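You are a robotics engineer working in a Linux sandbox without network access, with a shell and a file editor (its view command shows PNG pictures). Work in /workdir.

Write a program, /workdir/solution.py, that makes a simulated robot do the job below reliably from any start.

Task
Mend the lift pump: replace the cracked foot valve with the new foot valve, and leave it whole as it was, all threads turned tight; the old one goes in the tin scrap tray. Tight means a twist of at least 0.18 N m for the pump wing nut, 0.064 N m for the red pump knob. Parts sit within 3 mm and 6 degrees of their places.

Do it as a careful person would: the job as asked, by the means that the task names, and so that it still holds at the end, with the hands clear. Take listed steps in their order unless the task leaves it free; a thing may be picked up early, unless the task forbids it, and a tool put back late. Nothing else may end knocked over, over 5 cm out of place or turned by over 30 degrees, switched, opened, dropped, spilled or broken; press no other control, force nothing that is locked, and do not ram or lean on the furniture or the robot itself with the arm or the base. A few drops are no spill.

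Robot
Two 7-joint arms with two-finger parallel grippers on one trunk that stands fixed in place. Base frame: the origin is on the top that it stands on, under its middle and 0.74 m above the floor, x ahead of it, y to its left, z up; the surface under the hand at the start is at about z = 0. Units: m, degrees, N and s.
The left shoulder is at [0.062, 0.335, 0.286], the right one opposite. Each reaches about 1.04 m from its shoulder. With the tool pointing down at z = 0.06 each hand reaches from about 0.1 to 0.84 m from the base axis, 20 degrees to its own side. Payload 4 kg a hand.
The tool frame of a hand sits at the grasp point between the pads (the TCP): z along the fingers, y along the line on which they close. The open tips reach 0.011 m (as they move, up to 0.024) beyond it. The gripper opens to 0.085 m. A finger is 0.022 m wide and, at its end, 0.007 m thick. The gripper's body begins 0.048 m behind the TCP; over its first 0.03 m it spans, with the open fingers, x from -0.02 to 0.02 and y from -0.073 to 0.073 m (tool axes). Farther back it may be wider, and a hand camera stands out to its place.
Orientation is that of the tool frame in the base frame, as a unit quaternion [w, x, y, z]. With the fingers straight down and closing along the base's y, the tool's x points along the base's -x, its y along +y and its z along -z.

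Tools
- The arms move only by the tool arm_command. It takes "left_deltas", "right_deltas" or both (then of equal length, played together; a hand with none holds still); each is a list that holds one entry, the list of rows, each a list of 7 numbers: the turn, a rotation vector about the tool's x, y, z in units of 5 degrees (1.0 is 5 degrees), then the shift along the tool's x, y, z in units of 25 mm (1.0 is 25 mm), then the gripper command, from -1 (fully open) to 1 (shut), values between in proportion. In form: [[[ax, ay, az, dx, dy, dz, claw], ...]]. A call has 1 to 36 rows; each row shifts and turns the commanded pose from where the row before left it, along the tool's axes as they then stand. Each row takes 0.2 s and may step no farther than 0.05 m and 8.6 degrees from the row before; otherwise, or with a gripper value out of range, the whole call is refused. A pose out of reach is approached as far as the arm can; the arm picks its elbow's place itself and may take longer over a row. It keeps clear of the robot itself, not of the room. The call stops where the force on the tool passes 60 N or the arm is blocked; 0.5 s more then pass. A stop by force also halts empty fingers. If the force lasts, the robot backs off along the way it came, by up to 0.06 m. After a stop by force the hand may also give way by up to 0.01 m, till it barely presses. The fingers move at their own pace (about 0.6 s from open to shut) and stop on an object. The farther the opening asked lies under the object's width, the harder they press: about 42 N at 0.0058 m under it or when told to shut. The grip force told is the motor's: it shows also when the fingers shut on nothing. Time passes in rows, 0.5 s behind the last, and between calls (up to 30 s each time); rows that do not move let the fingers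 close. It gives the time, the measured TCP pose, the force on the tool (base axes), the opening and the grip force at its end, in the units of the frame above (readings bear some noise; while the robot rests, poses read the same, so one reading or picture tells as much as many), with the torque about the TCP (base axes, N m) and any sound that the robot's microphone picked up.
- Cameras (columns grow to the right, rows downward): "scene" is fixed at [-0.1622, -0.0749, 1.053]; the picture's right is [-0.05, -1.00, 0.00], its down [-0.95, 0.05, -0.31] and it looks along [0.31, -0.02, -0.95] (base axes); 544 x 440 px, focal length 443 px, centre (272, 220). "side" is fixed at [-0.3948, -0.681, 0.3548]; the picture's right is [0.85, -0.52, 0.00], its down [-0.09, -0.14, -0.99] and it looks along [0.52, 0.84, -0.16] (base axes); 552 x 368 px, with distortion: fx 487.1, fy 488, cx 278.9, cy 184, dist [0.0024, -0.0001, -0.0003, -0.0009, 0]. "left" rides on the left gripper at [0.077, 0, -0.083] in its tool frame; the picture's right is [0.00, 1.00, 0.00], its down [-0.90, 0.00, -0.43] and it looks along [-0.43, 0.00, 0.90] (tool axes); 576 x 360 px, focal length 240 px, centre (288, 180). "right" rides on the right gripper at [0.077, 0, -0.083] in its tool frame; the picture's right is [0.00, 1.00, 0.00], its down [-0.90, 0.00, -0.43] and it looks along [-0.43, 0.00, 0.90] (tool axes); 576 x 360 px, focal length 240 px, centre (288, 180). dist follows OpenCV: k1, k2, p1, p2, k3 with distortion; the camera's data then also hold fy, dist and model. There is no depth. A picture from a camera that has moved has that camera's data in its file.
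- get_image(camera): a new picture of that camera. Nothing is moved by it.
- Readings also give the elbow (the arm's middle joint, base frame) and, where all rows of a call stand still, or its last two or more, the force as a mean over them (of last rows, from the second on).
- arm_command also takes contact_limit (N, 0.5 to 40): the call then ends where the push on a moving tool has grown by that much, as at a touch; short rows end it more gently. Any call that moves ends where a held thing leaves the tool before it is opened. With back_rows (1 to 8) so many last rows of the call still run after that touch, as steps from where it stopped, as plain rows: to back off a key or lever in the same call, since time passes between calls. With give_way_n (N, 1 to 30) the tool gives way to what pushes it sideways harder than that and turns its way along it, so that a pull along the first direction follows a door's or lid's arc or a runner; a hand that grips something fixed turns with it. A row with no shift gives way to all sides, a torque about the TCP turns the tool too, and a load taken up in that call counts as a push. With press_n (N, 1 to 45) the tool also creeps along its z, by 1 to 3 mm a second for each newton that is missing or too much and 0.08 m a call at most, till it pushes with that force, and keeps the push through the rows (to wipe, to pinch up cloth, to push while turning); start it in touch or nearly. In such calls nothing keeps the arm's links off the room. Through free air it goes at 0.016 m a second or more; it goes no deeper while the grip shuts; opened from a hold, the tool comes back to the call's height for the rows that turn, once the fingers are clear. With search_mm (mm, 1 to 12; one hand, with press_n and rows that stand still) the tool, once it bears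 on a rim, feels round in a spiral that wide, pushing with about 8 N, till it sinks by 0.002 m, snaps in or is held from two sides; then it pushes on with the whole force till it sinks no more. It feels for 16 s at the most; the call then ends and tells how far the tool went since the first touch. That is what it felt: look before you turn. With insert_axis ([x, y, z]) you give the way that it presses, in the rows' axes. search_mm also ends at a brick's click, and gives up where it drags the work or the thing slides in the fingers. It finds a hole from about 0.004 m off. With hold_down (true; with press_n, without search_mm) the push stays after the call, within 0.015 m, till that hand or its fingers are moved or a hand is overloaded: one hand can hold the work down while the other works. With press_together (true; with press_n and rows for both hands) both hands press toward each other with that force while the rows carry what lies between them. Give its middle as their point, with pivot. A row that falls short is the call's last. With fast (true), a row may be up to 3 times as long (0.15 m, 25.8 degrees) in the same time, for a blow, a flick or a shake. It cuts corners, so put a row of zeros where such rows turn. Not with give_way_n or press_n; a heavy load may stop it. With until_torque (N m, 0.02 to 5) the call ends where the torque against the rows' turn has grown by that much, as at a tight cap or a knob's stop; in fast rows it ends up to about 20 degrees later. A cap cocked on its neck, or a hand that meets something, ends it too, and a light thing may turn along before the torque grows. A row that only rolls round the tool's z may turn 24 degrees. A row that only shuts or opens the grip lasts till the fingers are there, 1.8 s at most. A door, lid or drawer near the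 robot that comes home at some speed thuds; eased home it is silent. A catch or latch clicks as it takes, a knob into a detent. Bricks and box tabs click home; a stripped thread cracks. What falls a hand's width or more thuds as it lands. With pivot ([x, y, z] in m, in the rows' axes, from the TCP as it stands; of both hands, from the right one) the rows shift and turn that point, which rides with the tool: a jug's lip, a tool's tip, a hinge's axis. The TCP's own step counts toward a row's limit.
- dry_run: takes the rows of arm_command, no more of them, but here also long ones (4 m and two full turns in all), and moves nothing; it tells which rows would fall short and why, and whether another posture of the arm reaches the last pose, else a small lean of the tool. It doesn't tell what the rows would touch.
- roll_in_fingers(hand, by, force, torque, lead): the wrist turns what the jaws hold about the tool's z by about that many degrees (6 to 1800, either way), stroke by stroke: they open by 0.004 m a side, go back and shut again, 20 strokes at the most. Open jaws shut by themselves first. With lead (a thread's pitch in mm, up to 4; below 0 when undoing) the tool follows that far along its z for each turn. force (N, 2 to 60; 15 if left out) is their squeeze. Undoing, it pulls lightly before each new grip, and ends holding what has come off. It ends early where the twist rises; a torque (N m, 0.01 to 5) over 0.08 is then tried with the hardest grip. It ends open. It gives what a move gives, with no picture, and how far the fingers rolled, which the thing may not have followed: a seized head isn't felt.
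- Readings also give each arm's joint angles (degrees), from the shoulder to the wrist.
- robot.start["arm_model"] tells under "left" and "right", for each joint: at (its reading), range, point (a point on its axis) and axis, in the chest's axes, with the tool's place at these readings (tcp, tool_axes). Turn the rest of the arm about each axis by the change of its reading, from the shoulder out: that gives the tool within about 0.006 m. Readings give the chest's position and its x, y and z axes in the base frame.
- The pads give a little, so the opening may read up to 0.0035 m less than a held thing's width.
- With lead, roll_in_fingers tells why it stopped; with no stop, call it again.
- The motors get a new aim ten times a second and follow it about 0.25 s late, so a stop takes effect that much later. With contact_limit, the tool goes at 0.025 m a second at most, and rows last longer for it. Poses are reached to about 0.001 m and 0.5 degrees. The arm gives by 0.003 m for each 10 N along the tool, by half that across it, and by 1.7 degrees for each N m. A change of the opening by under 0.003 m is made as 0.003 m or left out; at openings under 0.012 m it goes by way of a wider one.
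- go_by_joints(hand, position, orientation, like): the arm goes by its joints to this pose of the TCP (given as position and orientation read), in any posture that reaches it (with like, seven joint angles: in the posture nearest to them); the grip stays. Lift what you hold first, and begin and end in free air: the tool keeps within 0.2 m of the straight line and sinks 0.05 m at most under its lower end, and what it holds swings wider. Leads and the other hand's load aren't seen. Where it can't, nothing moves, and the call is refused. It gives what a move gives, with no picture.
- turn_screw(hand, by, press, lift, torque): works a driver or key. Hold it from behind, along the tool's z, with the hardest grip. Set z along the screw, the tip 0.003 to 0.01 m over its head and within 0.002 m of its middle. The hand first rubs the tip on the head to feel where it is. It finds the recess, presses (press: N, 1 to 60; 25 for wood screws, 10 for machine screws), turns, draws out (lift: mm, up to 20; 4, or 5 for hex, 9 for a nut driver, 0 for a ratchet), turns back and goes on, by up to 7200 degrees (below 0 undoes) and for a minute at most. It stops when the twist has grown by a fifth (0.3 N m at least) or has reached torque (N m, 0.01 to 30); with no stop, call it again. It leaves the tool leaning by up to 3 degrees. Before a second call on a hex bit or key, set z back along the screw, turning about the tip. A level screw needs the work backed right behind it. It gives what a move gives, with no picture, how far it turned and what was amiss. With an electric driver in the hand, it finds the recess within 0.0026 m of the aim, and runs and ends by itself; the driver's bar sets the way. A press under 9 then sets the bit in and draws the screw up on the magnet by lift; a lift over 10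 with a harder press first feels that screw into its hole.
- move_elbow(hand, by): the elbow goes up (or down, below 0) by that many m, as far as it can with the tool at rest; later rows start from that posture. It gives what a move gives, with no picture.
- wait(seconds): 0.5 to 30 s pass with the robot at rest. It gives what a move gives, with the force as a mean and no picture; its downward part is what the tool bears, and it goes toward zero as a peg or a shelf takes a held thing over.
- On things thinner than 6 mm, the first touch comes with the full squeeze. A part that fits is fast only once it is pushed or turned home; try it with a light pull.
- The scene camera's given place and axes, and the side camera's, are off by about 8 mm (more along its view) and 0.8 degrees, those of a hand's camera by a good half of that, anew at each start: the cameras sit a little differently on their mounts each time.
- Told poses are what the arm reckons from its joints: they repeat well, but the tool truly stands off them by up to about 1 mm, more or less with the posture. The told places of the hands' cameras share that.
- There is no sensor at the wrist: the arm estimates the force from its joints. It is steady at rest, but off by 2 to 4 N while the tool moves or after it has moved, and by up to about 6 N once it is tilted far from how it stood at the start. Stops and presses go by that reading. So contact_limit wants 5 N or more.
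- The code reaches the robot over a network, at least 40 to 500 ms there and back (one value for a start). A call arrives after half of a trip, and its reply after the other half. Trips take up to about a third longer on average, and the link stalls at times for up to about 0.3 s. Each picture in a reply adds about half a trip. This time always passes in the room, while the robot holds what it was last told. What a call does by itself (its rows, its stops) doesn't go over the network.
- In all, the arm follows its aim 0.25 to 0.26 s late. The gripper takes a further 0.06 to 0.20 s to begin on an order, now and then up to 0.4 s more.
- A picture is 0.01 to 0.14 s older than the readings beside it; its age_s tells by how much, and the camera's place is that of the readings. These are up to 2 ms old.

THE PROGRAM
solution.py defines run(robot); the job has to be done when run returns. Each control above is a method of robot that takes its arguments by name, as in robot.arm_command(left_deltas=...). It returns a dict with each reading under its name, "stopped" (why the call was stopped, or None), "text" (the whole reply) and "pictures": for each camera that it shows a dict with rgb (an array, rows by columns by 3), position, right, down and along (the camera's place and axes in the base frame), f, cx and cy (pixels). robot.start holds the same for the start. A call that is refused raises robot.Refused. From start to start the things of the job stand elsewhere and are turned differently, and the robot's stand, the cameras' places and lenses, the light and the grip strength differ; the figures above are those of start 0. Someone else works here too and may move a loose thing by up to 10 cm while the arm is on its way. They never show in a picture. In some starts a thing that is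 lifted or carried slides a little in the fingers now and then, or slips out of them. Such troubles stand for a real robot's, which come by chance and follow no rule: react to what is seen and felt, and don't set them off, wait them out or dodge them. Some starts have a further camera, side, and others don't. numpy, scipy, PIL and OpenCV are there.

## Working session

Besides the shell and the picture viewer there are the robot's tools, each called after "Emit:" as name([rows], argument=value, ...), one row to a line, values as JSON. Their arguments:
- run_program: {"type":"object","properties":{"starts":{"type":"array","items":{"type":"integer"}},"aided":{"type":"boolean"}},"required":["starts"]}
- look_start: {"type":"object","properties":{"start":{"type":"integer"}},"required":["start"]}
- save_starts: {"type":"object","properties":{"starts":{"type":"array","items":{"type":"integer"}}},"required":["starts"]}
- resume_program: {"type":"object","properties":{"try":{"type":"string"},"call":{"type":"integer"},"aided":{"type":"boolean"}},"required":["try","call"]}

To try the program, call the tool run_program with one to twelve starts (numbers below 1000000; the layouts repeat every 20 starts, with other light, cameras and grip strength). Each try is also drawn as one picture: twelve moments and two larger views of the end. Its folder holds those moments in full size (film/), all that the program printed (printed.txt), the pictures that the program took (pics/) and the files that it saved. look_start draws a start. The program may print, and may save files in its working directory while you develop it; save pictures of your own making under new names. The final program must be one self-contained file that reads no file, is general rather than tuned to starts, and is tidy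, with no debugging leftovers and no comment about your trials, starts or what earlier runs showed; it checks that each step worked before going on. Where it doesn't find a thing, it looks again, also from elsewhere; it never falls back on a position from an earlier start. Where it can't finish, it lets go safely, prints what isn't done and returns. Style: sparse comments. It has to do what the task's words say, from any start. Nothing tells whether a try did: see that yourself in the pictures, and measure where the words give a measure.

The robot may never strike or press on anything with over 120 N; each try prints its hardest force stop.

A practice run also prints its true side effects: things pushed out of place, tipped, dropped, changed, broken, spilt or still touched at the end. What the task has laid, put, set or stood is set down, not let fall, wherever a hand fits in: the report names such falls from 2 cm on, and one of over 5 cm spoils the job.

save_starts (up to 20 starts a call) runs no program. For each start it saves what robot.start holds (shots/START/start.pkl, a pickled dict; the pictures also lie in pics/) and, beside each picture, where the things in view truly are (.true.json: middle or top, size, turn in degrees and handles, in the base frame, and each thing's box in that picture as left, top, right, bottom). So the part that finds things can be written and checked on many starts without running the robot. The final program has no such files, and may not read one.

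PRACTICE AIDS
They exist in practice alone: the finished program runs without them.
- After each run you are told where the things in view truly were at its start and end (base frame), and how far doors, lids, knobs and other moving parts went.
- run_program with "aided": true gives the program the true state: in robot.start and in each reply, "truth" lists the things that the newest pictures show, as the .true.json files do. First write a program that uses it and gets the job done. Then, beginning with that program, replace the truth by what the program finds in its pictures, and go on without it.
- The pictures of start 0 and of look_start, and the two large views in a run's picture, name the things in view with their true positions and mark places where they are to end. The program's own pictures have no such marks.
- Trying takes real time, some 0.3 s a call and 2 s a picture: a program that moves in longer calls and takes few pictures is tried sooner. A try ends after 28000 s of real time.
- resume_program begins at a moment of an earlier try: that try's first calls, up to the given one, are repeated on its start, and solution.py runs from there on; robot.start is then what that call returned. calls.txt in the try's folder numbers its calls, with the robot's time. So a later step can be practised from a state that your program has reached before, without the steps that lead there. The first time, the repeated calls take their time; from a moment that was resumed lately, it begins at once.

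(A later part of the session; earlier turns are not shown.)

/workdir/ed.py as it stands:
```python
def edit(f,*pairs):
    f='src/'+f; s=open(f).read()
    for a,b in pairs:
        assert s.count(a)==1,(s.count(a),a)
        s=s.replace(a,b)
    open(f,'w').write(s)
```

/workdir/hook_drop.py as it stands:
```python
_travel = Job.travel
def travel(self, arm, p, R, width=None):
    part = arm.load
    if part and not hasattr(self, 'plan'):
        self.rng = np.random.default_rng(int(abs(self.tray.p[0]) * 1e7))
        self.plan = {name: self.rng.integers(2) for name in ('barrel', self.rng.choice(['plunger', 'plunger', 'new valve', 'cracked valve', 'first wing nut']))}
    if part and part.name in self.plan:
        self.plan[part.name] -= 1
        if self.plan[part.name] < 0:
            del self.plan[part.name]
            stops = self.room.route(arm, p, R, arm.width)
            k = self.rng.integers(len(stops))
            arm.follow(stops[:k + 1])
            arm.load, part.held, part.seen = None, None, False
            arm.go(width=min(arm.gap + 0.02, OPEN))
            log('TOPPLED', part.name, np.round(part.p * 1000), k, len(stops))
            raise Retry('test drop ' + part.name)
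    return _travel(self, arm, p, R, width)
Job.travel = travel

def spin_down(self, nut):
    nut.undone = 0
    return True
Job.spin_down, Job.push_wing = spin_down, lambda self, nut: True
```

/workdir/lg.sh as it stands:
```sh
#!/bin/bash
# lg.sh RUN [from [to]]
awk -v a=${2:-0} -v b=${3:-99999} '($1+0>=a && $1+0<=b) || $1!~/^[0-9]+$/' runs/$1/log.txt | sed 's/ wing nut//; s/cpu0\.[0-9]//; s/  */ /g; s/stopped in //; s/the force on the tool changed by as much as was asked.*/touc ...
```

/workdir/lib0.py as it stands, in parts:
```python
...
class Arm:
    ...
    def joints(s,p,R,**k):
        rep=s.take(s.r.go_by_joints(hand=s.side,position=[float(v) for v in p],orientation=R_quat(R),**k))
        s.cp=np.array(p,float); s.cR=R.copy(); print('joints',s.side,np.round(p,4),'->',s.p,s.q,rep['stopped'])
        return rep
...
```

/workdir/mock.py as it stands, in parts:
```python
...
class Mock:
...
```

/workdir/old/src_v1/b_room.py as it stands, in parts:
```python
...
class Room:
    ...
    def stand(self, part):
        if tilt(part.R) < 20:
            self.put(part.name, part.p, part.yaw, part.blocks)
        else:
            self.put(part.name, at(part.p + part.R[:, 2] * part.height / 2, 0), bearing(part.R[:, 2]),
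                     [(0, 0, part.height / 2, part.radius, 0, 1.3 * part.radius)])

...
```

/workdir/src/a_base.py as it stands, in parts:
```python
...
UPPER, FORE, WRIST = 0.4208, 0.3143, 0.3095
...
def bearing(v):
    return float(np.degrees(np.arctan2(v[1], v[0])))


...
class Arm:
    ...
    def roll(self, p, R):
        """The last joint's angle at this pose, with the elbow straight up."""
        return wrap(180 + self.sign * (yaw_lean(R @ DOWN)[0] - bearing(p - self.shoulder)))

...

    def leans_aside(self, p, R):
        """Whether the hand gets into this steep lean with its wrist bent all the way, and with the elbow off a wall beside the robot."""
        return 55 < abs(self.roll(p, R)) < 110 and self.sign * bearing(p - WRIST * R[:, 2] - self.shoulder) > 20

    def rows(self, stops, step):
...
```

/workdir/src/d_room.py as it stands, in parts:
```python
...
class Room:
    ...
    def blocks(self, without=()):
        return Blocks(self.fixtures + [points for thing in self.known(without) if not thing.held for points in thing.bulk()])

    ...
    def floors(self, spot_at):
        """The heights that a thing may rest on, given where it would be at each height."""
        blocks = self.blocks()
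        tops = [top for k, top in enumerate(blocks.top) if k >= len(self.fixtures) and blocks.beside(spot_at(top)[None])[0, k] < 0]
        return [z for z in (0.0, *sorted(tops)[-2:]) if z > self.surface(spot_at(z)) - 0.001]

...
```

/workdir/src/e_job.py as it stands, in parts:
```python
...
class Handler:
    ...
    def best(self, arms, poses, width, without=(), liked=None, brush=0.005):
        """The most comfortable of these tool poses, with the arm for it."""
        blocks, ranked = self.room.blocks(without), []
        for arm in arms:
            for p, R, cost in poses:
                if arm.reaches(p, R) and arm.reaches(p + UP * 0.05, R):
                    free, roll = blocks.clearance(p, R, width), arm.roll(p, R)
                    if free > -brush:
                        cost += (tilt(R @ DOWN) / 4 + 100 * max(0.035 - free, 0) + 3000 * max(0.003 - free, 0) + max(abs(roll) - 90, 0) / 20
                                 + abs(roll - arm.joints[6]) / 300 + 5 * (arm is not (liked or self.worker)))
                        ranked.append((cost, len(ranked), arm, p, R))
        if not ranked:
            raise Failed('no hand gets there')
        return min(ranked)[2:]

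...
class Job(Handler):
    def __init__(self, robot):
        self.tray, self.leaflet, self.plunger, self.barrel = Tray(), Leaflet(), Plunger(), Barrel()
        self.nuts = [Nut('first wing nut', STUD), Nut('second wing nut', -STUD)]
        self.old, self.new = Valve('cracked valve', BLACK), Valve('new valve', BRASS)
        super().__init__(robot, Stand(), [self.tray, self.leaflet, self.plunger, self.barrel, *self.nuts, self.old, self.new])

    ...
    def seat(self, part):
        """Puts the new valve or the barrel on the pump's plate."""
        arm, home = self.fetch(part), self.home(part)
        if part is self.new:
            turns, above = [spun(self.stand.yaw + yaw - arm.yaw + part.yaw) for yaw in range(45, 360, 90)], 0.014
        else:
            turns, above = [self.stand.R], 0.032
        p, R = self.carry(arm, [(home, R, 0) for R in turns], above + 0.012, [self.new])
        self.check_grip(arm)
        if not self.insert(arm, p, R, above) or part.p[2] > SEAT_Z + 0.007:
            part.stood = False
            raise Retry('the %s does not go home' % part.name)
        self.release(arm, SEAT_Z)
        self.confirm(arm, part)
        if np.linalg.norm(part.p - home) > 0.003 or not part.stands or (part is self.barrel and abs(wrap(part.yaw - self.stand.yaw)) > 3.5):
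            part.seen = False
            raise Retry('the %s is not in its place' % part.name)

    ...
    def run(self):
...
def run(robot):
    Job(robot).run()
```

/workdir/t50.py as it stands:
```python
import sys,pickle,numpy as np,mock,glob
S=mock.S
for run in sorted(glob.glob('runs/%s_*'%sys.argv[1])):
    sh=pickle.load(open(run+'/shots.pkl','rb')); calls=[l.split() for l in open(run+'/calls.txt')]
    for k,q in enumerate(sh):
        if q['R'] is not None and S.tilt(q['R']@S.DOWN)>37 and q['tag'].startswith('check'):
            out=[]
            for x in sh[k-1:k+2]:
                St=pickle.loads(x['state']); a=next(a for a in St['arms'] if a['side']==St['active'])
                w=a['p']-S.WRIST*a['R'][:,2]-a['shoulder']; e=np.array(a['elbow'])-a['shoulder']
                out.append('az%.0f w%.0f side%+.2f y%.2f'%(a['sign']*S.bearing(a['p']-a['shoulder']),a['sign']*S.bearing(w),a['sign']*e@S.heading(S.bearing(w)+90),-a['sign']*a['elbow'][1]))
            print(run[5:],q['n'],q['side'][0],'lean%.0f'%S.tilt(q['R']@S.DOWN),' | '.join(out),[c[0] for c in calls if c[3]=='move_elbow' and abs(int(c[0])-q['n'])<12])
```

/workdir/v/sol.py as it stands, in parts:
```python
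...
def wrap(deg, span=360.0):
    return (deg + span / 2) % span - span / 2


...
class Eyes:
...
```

```bash
cd /workdir && export OMP_NUM_THREADS=1 OPENBLAS_NUM_THREADS=1 && python3 - <<'E'
from ed import edit
edit('d_room.py',("""        blocks = self.blocks()
        tops = [top""","""        blocks = self.blocks([thing for thing in self.things if isinstance(thing, Valve)])
        tops = [top"""))
edit('e_job.py',("""        if np.linalg.norm(part.p - home) > 0.003 or not part.stands or (part is self.barrel and abs(wrap(part.yaw - self.stand.yaw)) > 3.5):
            part.seen = False
""","""        part.seen = np.linalg.norm(part.p - home) < 0.003 and part.stands
        if not part.seen or part is self.barrel and abs(wrap(part.yaw - self.stand.yaw)) > 3.5:
"""))
E
n=$(grep "TOPPLED barrel" runs/049_start14/log.txt | cut -d' ' -f1); W=135 ./lg.sh 049_start14 $n $((n+75)) | grep -v "hunt\|match\|recover\|take_off\|fetch\|cracked\|tray\|stop: row 1 .*touch\|release" | sed 's/ barrel//; s/| . g/g/; s/F\[.*//' | head -22;  n=$(grep "TOPPLED cracked" runs/049_start8/log.txt | cut -d' ' -f1); W=135 ./lg.sh 049_start8 $n $((n+95)) | grep -v "hunt\|match\|recover\|take_off\|fetch\|tray\|release" | sed 's/ cracked valve//; s/| . g/g/; s/F\[.*//' | head -24; python3 t50.py 049
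```

```text
119 218s TOPPLED [210. -26. 99.] 3 11
134 237s study 1.0 [305.6 -6.7 26.2] y-128 t94 ERR [ 1.9 -0.4 -1.8] dy-59.7 (true y-68 t90) g85.0 
137 245s examine 1.0 [305.4 -7.6 26.2] y-127 t94 ERR [ 1.2 -0.8 -1.8] dy-58.9 (true y-68 t90) g65.1 
140 252s grip [305.4 -7.6 26.2] y-127 t94 ERR [ 1.2 -0.8 -1.8] dy-58.9 (true y-68 t90) g49.1 
141 252s pull 1.0 [305.3 -7.3 33. ] y-127 t94 ERR [ 1.2 -0.6 5.1] dy-58.8 (true y-68 t90) g48.8 
143 254s check_grip [304.3 -7.4 166.9] y-134 t93 ERR [ 2.6 -4.7 2.2] dy-43.7 (true y-90 t84) g48.4 
146 258s check_grip [ 280.9 -171.2 59.1] y-164 t93 ERR [-0.4 -4.9 0.4] dy-47.1 (true y-117 t84) g48.4 
148 261s lower 0.0042 [ 281.4 -171.5 34.4] y-161 t93 ERR [ 0.1 -5.6 -23.5] dy-44.0 (true y-117 t84) g48.4 
175 309s study 1.0 [ 283.1 -137.5 22.8] y142 t89 ERR [-1.2 -1. -1.5] dy71.5 (true y70 t90) g85.0 
175 309s == step 5 scrap
135 252s sound: heard: thud
135 252s TOPPLED [265. 189. 170.] 2 9
150 272s study 1.0 [266.2 186.6 42.8] y-125 t109 ERR [-0.3 -0.4 -2.7] dy58.3 (true y177 t112) g85.2 
153 282s examine 0.0 [266.2 186.6 42.8] y-125 t109 ERR [-0.3 -0.4 -2.7] dy58.3 (true y177 t112) g45.1 
165 299s study 1.0 [266.4 186.8 42.9] y-120 t109 ERR [-0.1 -0.2 -2.6] dy62.8 (true y177 t112) g85.2 
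168 309s examine 0.0 [266.4 186.8 42.9] y-120 t109 ERR [-0.1 -0.2 -2.6] dy62.8 (true y177 t112) g45.1 
170 316s stop: row 3 (right): touch
170 316s grip RAISED Retry the fingers missed the
185 338s study 1.0 [266.3 186.6 42.9] y-121 t109 ERR [-0.1 -0.2 -2.7] dy61.6 (true y177 t112) g85.2 
188 349s examine 1.0 [267.8 185.6 42.9] y-125 t109 ERR [ 1.7 -0.8 -2.7] dy58.4 (true y177 t112) g45.1 
191 358s grip [267.8 185.6 42.9] y-125 t109 ERR [ 1.7 -0.8 -2.7] dy58.4 (true y177 t112) g12.0 
193 360s pull 0.0 [271.5 201.5 42.7] y-124 t108 ERR [ 5.3 15. -2.8] dy58.6 (true y177 t112) g12.0 
211 385s study 1.0 [360.1 164.8 22. ] y-88 t180 ERR [ 0.1 -0.2 0. ] dy-79.6 (true y-8 t180) g85.2 
214 396s examine 1.0 [357.1 164.7 22. ] y-96 t180 ERR [-2.9 -0.3 0. ] dy-87.8 (true y-8 t180) g45.1 
217 398s examine 1.0 [357.3 164.5 22. ] y-93 t180 ERR [-2.7 -0.5 0. ] dy-84.8 (true y-8 t180) g45.1 
220 405s grip [357.3 164.5 22. ] y-93 t180 ERR [-2.7 -0.5 0. ] dy-84.8 (true y-8 t180) g31.6 
221 406s pull 1.0 [357.6 164. 30.8] y-69 t180 ERR [-2.4 -1. 8.8] dy-61.3 (true y-8 t180) g31.6 
225 412s check_grip [271.7 386.4 125.4] y-170 t134 ERR [0.6 2.3 1.8] dy-62.6 (true y-107 t134) g31.2 
227 417s stop: row 1 (right): touch
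227 417s lower 0.0018 [276.6 399.5 27.5] y-170 t134 ERR [ 5.6 15.4 -96.2] dy-63.1 (true y-107 t134) g31.2 
230 420s == step 6 seat new valve
049_start0 172 l lean65 az51 w49 side-0.02 y0.14 | az11 w55 side+0.05 y0.03 | az9 w9 side+0.00 y0.33 ['171']
049_start14 241 r lean60 az35 w20 side-0.04 y0.31 | az12 w54 side+0.12 y0.00 | az10 w10 side+0.00 y0.33 []
049_start14 298 r lean55 az28 w44 side-0.06 y0.23 | az34 w72 side+0.09 y0.01 | az31 w31 side+0.00 y0.33 []
049_start15 421 r lean63 az92 w76 side+0.04 y0.10 | az14 w48 side+0.07 y0.03 | az13 w13 side+0.01 y0.30 ['420']
049_start16 127 r lean52 az45 w27 side+0.02 y0.24 | az17 w47 side+0.05 y0.07 | az14 w14 side+0.00 y0.32 ['126']
049_start17 160 l lean65 az-3 w-42 side+0.00 y0.48 | az39 w78 side+0.14 y-0.04 | az38 w38 side-0.00 y0.26 []
049_start17 265 r lean62 az61 w51 side-0.02 y0.05 | az27 w59 side+0.12 y-0.03 | az25 w26 side+0.02 y0.29 []
049_start9 136 r lean65 az41 w24 side-0.01 y0.27 | az36 w66 side+0.09 y-0.03 | az35 w35 side+0.01 y0.31 []
049_start9 370 l lean65 az74 w80 side-0.08 y0.05 | az60 w28 side-0.04 y0.20 | az62 w62 side+0.03 y0.12 ['369']
```

```bash
cd /workdir && export OMP_NUM_THREADS=1 OPENBLAS_NUM_THREADS=1 && python3 - <<'E'
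from ed import edit
edit('a_base.py',('''    def leans_aside(self, p, R):
        """Whether the hand gets into this steep lean with its wrist bent all the way, and with the elbow off a wall beside the robot."""
        return 55 < abs(self.roll(p, R)) < 110 and self.sign * bearing(p - WRIST * R[:, 2] - self.shoulder) > 20
''','''    def inward(self, p, R):
        """The wrist's bearing towards the other arm. Far below 0, the elbow may meet a wall beside the robot."""
        return self.sign * bearing(p - WRIST * R[:, 2] - self.shoulder)

    def leans_aside(self, p, R):
        """Whether the hand gets into this steep lean without its wrist straightening on the way."""
        return 55 < abs(self.roll(p, R)) < 110 and self.inward(p, R) > 20
'''))
edit('e_job.py',("""                                 + abs(roll - arm.joints[6]) / 300 + 5 * (arm is not (liked or self.worker)))""",
"""                                 + abs(roll - arm.joints[6]) / 300 + max(-25 - arm.inward(p, R), 0) + 5 * (arm is not (liked or self.worker)))"""))
E
n=$(grep -m1 "barrel slipped" runs/049_start14/log.txt | cut -d' ' -f1); W=135 ./lg.sh 049_start14 $((n-14)) $((n+2)) | grep -v "hunt\|match\|recover\|take_off\|fetch\|cracked\|tray" | sed 's/ barrel//; s/| . g/g/; s/F\[.*//' | head -22; n=$(grep -m1 "barrel slipped" runs/049_start15/log.txt | cut -d' ' -f1); W=135 ./lg.sh 049_start15 $((n-8)) $((n+2)) | grep -v "hunt\|match\|recover\|take_off\|fetch\|cracked\|tray" | sed 's/ barrel//; s/| . g/g/; s/F\[.*//' | head -22; (time python3 mock.py "range(20)" | awk '{print $1,$2,$7,$8,$9,$10,$11,$12,$13,$14}' | tr '\n' ';')
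```

```text
0 0s == step 0 survey
0 0s == step 0 survey
0 OK 11s       ;1 OK 12s       ;2 OK 12s       ;3 OK 13s       ;4 OK 12s       ;5 OK 14s       ;6 OK 12s       ;7 OK 11s       ;8 OK 13s       ;9 OK 13s       ;11 OK 12s       ;10 OK 19s       ;12 OK 11s       ;13 OK 11s       ;14 OK 11s       ;15 OK 11s       ;16 OK 12s       ;17 OK 11s       ;18 OK 12s       ;19 OK 11s       ;
real	2m4.217s
user	3m52.213s
sys	0m7.035s
```

```bash
cd /workdir && export OMP_NUM_THREADS=1 OPENBLAS_NUM_THREADS=1; for s in 14 15; do n=$(grep -m1 "left the tool" runs/049_start$s/log.txt | cut -d' ' -f1); W=135 ./lg.sh 049_start$s $((n-14)) $((n+1)) | grep -v "hunt\|match\|recover\|take_off\|fetch\|cracked\|tray" | sed 's/ barrel//; s/| . g/g/; s/F\[.*//' | head -9; done; python3 mock.py "range(20,58)" dsm | grep -v "^[0-9]* OK" | cut -c1-400
```

```text
259 430s study 1.0 [ 369.5 -275.8 -0. ] y87 t0 ERR [-0.1 -0.8 -0. ] dy0.1 (true y87 t0) g85.0 
259 430s stand_up [ 369.5 -275.8 -0. ] y87 t0 ERR [-0.1 -0.8 -0. ] dy0.1 (true y87 t0) g85.0 
262 438s examine 1.0 [ 369.4 -276.1 -0. ] y88 t0 ERR [-0.1 -0.9 -0. ] dy0.8 (true y87 t0) g75.3 
265 444s grip [ 369.4 -276.1 -0. ] y88 t0 ERR [-0.1 -0.9 -0. ] dy0.8 (true y87 t0) g49.9 
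266 445s pull 1.0 [ 368.5 -276.5 6.8] y88 t0 ERR [-0.9 -1.1 6.8] dy0.8 (true y87 t0) g49.9 
269 448s stop: row 7 (right): the held thing left the tool
377 661s study 1.0 [261.5 103.6 34.5] y-80 t0 ERR [ 0.3 -1. 4.5] dy0.4 (true y-80 t0) g85.0 
380 670s examine 1.0 [259.4 105.3 34.5] y-79 t0 ERR [-1.8 0.6 4.5] dy0.9 (true y-80 t0) g75.3 
383 676s grip [259.4 105.3 34.5] y-79 t0 ERR [-1.8 0.6 4.5] dy0.9 (true y-80 t0) g49.9 
384 676s pull 1.0 [258.6 105.5 41. ] y-79 t0 ERR [-2.5 0.8 11. ] dy0.7 (true y-80 t0) g49.9 
387 678s stop: row 1 (right): the held thing left the tool
39 ['old'] t464 p45 c246 g11 14s ['hit r body t202'] ['drop old 180', 'moved scrap tray[-0.12  0.15  0.  ]'] the cracked valve slipped out | 
52 ['n1', 'n2', 'n1 loose', 'n2 loose'] t360 p47 c196 g9 24s  ['drop plunger 0'] the plunger slipped out | Stopped, as the plunger is nowhere to be seen. 
```

```bash
cd /workdir && export OMP_NUM_THREADS=1 OPENBLAS_NUM_THREADS=1; cat > t52.py <<'E'
import sys, mock, numpy as np, cv2
S=mock.S; np.set_printoptions(precision=3,suppress=True)
m=mock.Mock(int(sys.argv[1]),'dsm'); ims=[]
ot=S.Eyes.tray
def tray(self,view,near,reach):
    r=ot(self,view,near,reach)
    if m.t>100: print('  tray t%.0f'%m.t,round(r[0],2),r[1] and r[1][0],'true',m.tray.p); ims.append(cv2.resize(m.last,(480,300)))
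    return r
S.Eyes.tray=tray
S.run(m)
print(m.ev,[(o.name,o.p) for o in m.O],'tray',m.tray.p,'leaf',m.leaf.p,m.leaf.yaw,'pump',m.stand.p)
if ims:
    ims=(ims[-6:]+[ims[0]*0]*6)[:6]
    cv2.imwrite('v/a.png',np.vstack([np.hstack(ims[:3]),np.hstack(ims[3:])])[...,::-1])
E
python3 t52.py 52 | cut -c1-700; python3 t52.py 39 | cut -c1-700
```

```text
  tray t182 0.61 [0.164 0.18  0.   ] true [0.164 0.176 0.   ]
Trying again: the plunger slipped out
Stopped, as the plunger is nowhere to be seen. Not done: put on the plunger and cover; tighten the first wing nut; tighten the second wing nut; take the hand away.
['slid', 'slid', 'slid', 'search', 'drop plunger 0'] [('n1', array([0.33 , 0.005, 0.   ])), ('n2', array([ 0.33, -0.07,  0.  ])), ('plunger', array([0.21 , 0.005, 0.052])), ('barrel', array([0.21 , 0.005, 0.03 ])), ('old', array([0.164, 0.179, 0.004])), ('new', array([0.21 , 0.005, 0.03 ]))] tray [0.164 0.176 0.   ] leaf [ 0.572 -0.074  0.   ] -96.00000000000001 pump [0.21  0.005 0.   ]
Trying again: the cracked valve slipped out
  tray t215 0.59 [0.353 0.287 0.   ] true [0.353 0.287 0.   ]
The pump is mended.
['slid', 'drop old 180', 'slid', 'slid', 'slid', 'moved scrap tray[-0.12  0.15  0.  ]', 'slid'] [('n1', array([0.26 , 0.049, 0.142])), ('n2', array([0.26 , 0.161, 0.142])), ('plunger', array([0.26 , 0.105, 0.052])), ('barrel', array([0.26 , 0.105, 0.03 ])), ('old', array([0.352, 0.287, 0.021])), ('new', array([0.26 , 0.105, 0.03 ]))] tray [0.41  0.228 0.   ] leaf [0.615 0.088 0.   ] -89.00000000000001 pump [0.26  0.105 0.   ]
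```

```bash
cd /workdir && python3 build.py dev hook_drop.py
```

```text
(no output)
```

Emit:
run_program(starts=[1,2,3,5,11,13,18,19], aided=true)

```text
start 1: the program ran to its end; ended at 516 s after 305 calls; force stops 0; side effects: none; picture: runs/050_start1/film.png
truly, at the start (base frame, m): new foot valve middle [0.295, -0.184, 0.011], turned 110.0 degrees; pump barrel middle [0.19, 0.055, 0.075], turned -90.0 degrees; pump plunger middle [0.21, 0.055, 0.119], turned -90.0 degrees; white rod guide middle [0.21, 0.055, 0.123], turned -90.0 degrees; pump cover middle [0.21, 0.055, 0.142], turned -90.0 degrees; pump wing nut middle [0.21, 0.111, 0.153], turned -90.0 degrees; pump wing nut middle [0.21, -0.001, 0.153], turned -90.0 degrees; red pump knob middle [0.21, 0.055, 0.195], turned -90.0 degrees; tin scrap tray top [0.182, 0.245, 0.004], turned -101.0 degrees; leaflet middle [0.532, 0.06, 0.133], turned -105.0 degrees; tin scrap tray middle [0.182, 0.245, 0.012], turned -101.0 degrees
truly, at the end (base frame, m): new foot valve middle [0.21, 0.054, 0.041], turned 148.0 degrees; pump barrel middle [0.191, 0.055, 0.075], turned -91.0 degrees; pump plunger middle [0.211, 0.055, 0.119], turned -91.0 degrees; white rod guide middle [0.21, 0.055, 0.123], turned -91.0 degrees; pump cover middle [0.21, 0.055, 0.142], turned -90.0 degrees; pump wing nut middle [0.21, 0.111, 0.159], turned 27.0 degrees; pump wing nut middle [0.21, -0.001, 0.159], turned -111.0 degrees; red pump knob middle [0.211, 0.055, 0.195], turned -91.0 degrees; cracked foot valve middle [0.187, 0.251, 0.015], turned 150.0 degrees; tin scrap tray top [0.182, 0.245, 0.004], turned -101.0 degrees
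Trying again: test drop barrel
Trying again: test drop plunger
The pump is mended.

start 2: the program ran to its end; ended at 635 s after 396 calls; force stops 0; side effects: none; picture: runs/050_start2/film.png
truly, at the start (base frame, m): new foot valve middle [0.287, -0.381, 0.011], turned 31.0 degrees; pump barrel middle [0.19, 0.005, 0.075], turned -90.0 degrees; pump plunger middle [0.21, 0.005, 0.119], turned -90.0 degrees; white rod guide middle [0.21, 0.005, 0.123], turned -90.0 degrees; pump cover middle [0.21, 0.005, 0.142], turned -90.0 degrees; pump wing nut middle [0.21, 0.061, 0.153], turned -90.0 degrees; pump wing nut middle [0.21, -0.051, 0.153], turned -90.0 degrees; red pump knob middle [0.21, 0.005, 0.195], turned -90.0 degrees; tin scrap tray top [0.115, 0.208, 0.004], turned -97.0 degrees; leaflet middle [0.529, -0.124, 0.133], turned -94.0 degrees
truly, at the end (base frame, m): new foot valve middle [0.21, 0.004, 0.041], turned 128.0 degrees; pump barrel middle [0.19, 0.005, 0.075], turned -91.0 degrees; pump plunger middle [0.209, 0.006, 0.119], turned -90.0 degrees; white rod guide middle [0.209, 0.006, 0.123], turned -90.0 degrees; pump cover middle [0.209, 0.006, 0.142], turned -90.0 degrees; pump wing nut middle [0.21, 0.061, 0.159], turned 28.0 degrees; pump wing nut middle [0.21, -0.051, 0.159], turned -136.0 degrees; red pump knob middle [0.209, 0.006, 0.195], turned -90.0 degrees; cracked foot valve middle [0.117, 0.208, 0.015], turned 119.0 degrees; tin scrap tray top [0.115, 0.208, 0.004], turned -97.0 degrees; leaflet middle [0.529, -0.124, 0.133], turned -94.0 degrees
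Trying again: test drop first wing nut
Trying again: test drop barrel
Trying again: the second wing nut slipped out
The pump is mended.

start 3: the program ran to its end; ended at 862 s after 498 calls; force stops 0; side effects: none; picture: runs/050_start3/film.png
truly, at the start (base frame, m): new foot valve middle [0.241, 0.221, 0.011], turned 2.0 degrees; pump barrel middle [0.455, 0.11, 0.075], turned -180.0 degrees; pump plunger middle [0.455, 0.09, 0.119], turned -180.0 degrees; white rod guide middle [0.455, 0.09, 0.123], turned -180.0 degrees; pump cover middle [0.455, 0.09, 0.142], turned -180.0 degrees; pump wing nut middle [0.511, 0.09, 0.153], turned -180.0 degrees; pump wing nut middle [0.399, 0.09, 0.153], turned -180.0 degrees; red pump knob middle [0.455, 0.09, 0.195], turned -180.0 degrees; tin scrap tray top [0.675, 0.173, 0.004], turned -170.0 degrees; leaflet middle [0.525, -0.305, 0.133], turned -174.0 degrees
truly, at the end (base frame, m): new foot valve middle [0.455, 0.091, 0.041], turned 0.0 degrees; pump barrel middle [0.454, 0.109, 0.075], turned -179.0 degrees; pump plunger middle [0.456, 0.089, 0.119], turned 180.0 degrees; pump cover middle [0.456, 0.09, 0.142], turned -180.0 degrees; pump wing nut middle [0.511, 0.09, 0.159], turned -21.0 degrees; pump wing nut middle [0.399, 0.09, 0.159], turned -46.0 degrees; red pump knob middle [0.456, 0.089, 0.195], turned 180.0 degrees; cracked foot valve middle [0.682, 0.167, 0.015], turned -163.0 degrees; tin scrap tray top [0.675, 0.173, 0.004], turned -170.0 degrees
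Trying again: test drop first wing nut
Trying again: test drop barrel
Trying again: the first wing nut slipped out
The pump is mended.

start 5: the program ran to its end; ended at 562 s after 320 calls; force stops 0; side effects: none; picture: runs/050_start5/film.png
truly, at the start (base frame, m): new foot valve middle [0.063, -0.11, 0.011], turned -47.0 degrees; pump barrel middle [0.19, 0.005, 0.075], turned -90.0 degrees; pump plunger middle [0.21, 0.005, 0.119], turned -90.0 degrees; white rod guide middle [0.21, 0.005, 0.123], turned -90.0 degrees; pump cover middle [0.21, 0.005, 0.142], turned -90.0 degrees; pump wing nut middle [0.21, 0.061, 0.153], turned -90.0 degrees; pump wing nut middle [0.21, -0.051, 0.153], turned -90.0 degrees; red pump knob middle [0.21, 0.005, 0.195], turned -90.0 degrees; tin scrap tray top [0.16, 0.197, 0.004], turned -58.0 degrees; leaflet middle [0.505, 0.006, 0.133], turned -97.0 degrees; tin scrap tray middle [0.16, 0.197, 0.012], turned -58.0 degrees
truly, at the end (base frame, m): new foot valve middle [0.21, 0.004, 0.041], turned 53.0 degrees; pump barrel middle [0.191, 0.005, 0.075], turned -92.0 degrees; pump plunger middle [0.21, 0.005, 0.119], turned -91.0 degrees; white rod guide middle [0.211, 0.005, 0.123], turned -91.0 degrees; pump cover middle [0.21, 0.006, 0.142], turned -90.0 degrees; pump wing nut middle [0.21, 0.061, 0.159], turned -131.0 degrees; pump wing nut middle [0.21, -0.051, 0.159], turned -131.0 degrees; red pump knob middle [0.21, 0.005, 0.195], turned -91.0 degrees; cracked foot valve middle [0.163, 0.199, 0.015], turned -165.0 degrees; tin scrap tray top [0.16, 0.197, 0.004], turned -58.0 degrees
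Trying again: test drop barrel
Trying again: test drop plunger
The pump is mended.

start 11: the program ran to its end; ended at 729 s after 474 calls; force stops 0; side effects: none; picture: runs/050_start11/film.png
truly, at the start (base frame, m): new foot valve middle [0.166, -0.283, 0.011], turned 30.0 degrees; pump barrel middle [0.19, 0.005, 0.075], turned -90.0 degrees; pump plunger middle [0.21, 0.005, 0.119], turned -90.0 degrees; white rod guide middle [0.21, 0.005, 0.123], turned -90.0 degrees; pump cover middle [0.21, 0.005, 0.142], turned -90.0 degrees; pump wing nut middle [0.21, 0.061, 0.153], turned -90.0 degrees; pump wing nut middle [0.21, -0.051, 0.153], turned -90.0 degrees; red pump knob middle [0.21, 0.005, 0.195], turned -90.0 degrees; tin scrap tray top [0.259, 0.219, 0.004], turned -95.0 degrees; leaflet middle [0.5, -0.019, 0.133], turned -102.0 degrees; tin scrap tray middle [0.259, 0.219, 0.012], turned -95.0 degrees
truly, at the end (base frame, m): new foot valve middle [0.211, 0.004, 0.041], turned 126.0 degrees; pump barrel middle [0.191, 0.005, 0.075], turned -92.0 degrees; pump plunger middle [0.211, 0.003, 0.119], turned -96.0 degrees; white rod guide middle [0.21, 0.004, 0.123], turned -90.0 degrees; pump cover middle [0.21, 0.004, 0.142], turned -90.0 degrees; pump wing nut middle [0.21, 0.061, 0.159], turned -126.0 degrees; pump wing nut middle [0.21, -0.051, 0.159], turned -116.0 degrees; red pump knob middle [0.21, 0.004, 0.195], turned -96.0 degrees; cracked foot valve middle [0.267, 0.24, 0.016], turned 161.0 degrees; tin scrap tray top [0.26, 0.219, 0.004], turned -95.0 degrees
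Trying again: test drop barrel
Trying again: test drop cracked valve
Trying again: the fingers missed the cracked valve
Trying again: the fingers missed the cracked valve
Trying again: the fingers missed the cracked valve
Trying again: the fingers missed the cracked valve
Trying again: the fingers missed the cracked valve
Trying again: the fingers missed the cracked valve
The pump is mended.

start 13: the program ran to its end; ended at 1440 s after 806 calls; force stops 0; side effects: pump nut0 is still touched; picture: runs/050_start13/film.png
truly, at the start (base frame, m): new foot valve middle [0.243, -0.303, 0.011], turned 83.0 degrees; pump barrel middle [0.19, 0.055, 0.075], turned -90.0 degrees; pump plunger middle [0.21, 0.055, 0.119], turned -90.0 degrees; white rod guide middle [0.21, 0.055, 0.123], turned -90.0 degrees; pump cover middle [0.21, 0.055, 0.142], turned -90.0 degrees; pump wing nut middle [0.21, 0.111, 0.153], turned -90.0 degrees; pump wing nut middle [0.21, -0.001, 0.153], turned -90.0 degrees; red pump knob middle [0.21, 0.055, 0.195], turned -90.0 degrees; tin scrap tray top [0.255, 0.273, 0.004], turned -98.0 degrees; leaflet middle [0.512, -0.072, 0.133], turned -84.0 degrees; tin scrap tray middle [0.255, 0.273, 0.012], turned -98.0 degrees
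truly, at the end (base frame, m): new foot valve middle [0.21, 0.054, 0.041], turned 120.0 degrees; pump barrel middle [0.191, 0.054, 0.075], turned -92.0 degrees; pump plunger middle [0.21, 0.054, 0.119], turned -90.0 degrees; white rod guide middle [0.21, 0.054, 0.123], turned -90.0 degrees; pump cover middle [0.21, 0.054, 0.142], turned -90.0 degrees; pump wing nut middle [0.094, 0.155, 0.137], turned -1.0 degrees; pump wing nut middle [0.21, -0.001, 0.159], turned -125.0 degrees; red pump knob middle [0.21, 0.054, 0.195], turned -90.0 degrees; cracked foot valve middle [0.256, 0.278, 0.015], turned -90.0 degrees; tin scrap tray top [0.255, 0.273, 0.004], turned -98.0 degrees; tin scrap tray middle [0.255, 0.273, 0.012], turned -98.0 degrees
Trying again: test drop barrel
Trying again: test drop new valve
Trying again: the first wing nut slipped out
Trying again: the fingers missed the first wing nut
Trying again: the fingers missed the second wing nut
Trying again: the fingers missed the second wing nut
Trying again: the second wing nut slipped out
Trying again: the fingers missed the second wing nut
Trying again: it found no way there; nothing moved
Trying again: the second wing nut did not come up: the arm falls short
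Trying again: the second wing nut did not come up: the arm falls short
Trying again: the second wing nut did not come up: the arm falls short
Stopped, as it went wrong too often. Not done: tighten the second wing nut; take the hand away.
While letting go: the second wing nut did not come up: the arm falls short
While letting go: the second wing nut did not come up: the arm falls short
While letting go: it found no way there; nothing moved

start 18: the program ran to its end; ended at 585 s after 350 calls; force stops 0; side effects: none; picture: runs/050_start18/film.png
truly, at the start (base frame, m): new foot valve middle [0.277, -0.169, 0.011], turned -117.0 degrees; pump barrel middle [0.19, 0.055, 0.075], turned -90.0 degrees; pump plunger middle [0.21, 0.055, 0.119], turned -90.0 degrees; white rod guide middle [0.21, 0.055, 0.123], turned -90.0 degrees; pump cover middle [0.21, 0.055, 0.142], turned -90.0 degrees; pump wing nut middle [0.21, 0.111, 0.153], turned -90.0 degrees; pump wing nut middle [0.21, -0.001, 0.153], turned -90.0 degrees; red pump knob middle [0.21, 0.055, 0.195], turned -90.0 degrees; tin scrap tray top [0.252, 0.253, 0.004], turned -104.0 degrees; leaflet middle [0.541, 0.072, 0.133], turned -102.0 degrees; tin scrap tray middle [0.252, 0.253, 0.012], turned -104.0 degrees
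truly, at the end (base frame, m): new foot valve middle [0.211, 0.055, 0.041], turned -87.0 degrees; pump barrel middle [0.191, 0.056, 0.075], turned -91.0 degrees; pump plunger middle [0.21, 0.055, 0.119], turned -90.0 degrees; white rod guide middle [0.21, 0.054, 0.123], turned -90.0 degrees; pump cover middle [0.211, 0.055, 0.142], turned -90.0 degrees; pump wing nut middle [0.21, 0.111, 0.159], turned -135.0 degrees; pump wing nut middle [0.21, -0.001, 0.159], turned -113.0 degrees; red pump knob middle [0.21, 0.055, 0.195], turned -90.0 degrees; cracked foot valve middle [0.259, 0.26, 0.015], turned -106.0 degrees; tin scrap tray top [0.252, 0.253, 0.004], turned -104.0 degrees
Trying again: test drop first wing nut
Trying again: test drop barrel
The pump is mended.

start 19: the program ran to its end; ended at 527 s after 335 calls; force stops 0; side effects: none; picture: runs/050_start19/film.png
truly, at the start (base frame, m): new foot valve middle [0.37, -0.152, 0.011], turned -3.0 degrees; pump barrel middle [0.24, 0.105, 0.075], turned -90.0 degrees; pump plunger middle [0.26, 0.105, 0.119], turned -90.0 degrees; pump cover middle [0.26, 0.105, 0.142], turned -90.0 degrees; pump wing nut middle [0.26, 0.161, 0.153], turned -90.0 degrees; pump wing nut middle [0.26, 0.049, 0.153], turned -90.0 degrees; red pump knob middle [0.26, 0.105, 0.195], turned -90.0 degrees; tin scrap tray top [0.353, 0.287, 0.004], turned -62.0 degrees; tin scrap tray middle [0.353, 0.287, 0.012], turned -62.0 degrees; leaflet middle [0.615, 0.088, 0.133], turned -89.0 degrees
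truly, at the end (base frame, m): new foot valve middle [0.26, 0.105, 0.041], turned 19.0 degrees; pump barrel middle [0.241, 0.105, 0.075], turned -92.0 degrees; pump plunger middle [0.261, 0.106, 0.119], turned -92.0 degrees; white rod guide middle [0.261, 0.105, 0.123], turned -91.0 degrees; pump cover middle [0.26, 0.105, 0.142], turned -90.0 degrees; pump wing nut middle [0.26, 0.161, 0.159], turned -130.0 degrees; pump wing nut middle [0.26, 0.049, 0.159], turned -125.0 degrees; red pump knob middle [0.261, 0.106, 0.195], turned -92.0 degrees; cracked foot valve middle [0.364, 0.294, 0.015], turned -120.0 degrees; tin scrap tray top [0.357, 0.288, 0.004], turned -62.0 degrees
Trying again: test drop barrel
Trying again: test drop plunger
The pump is mended.
```

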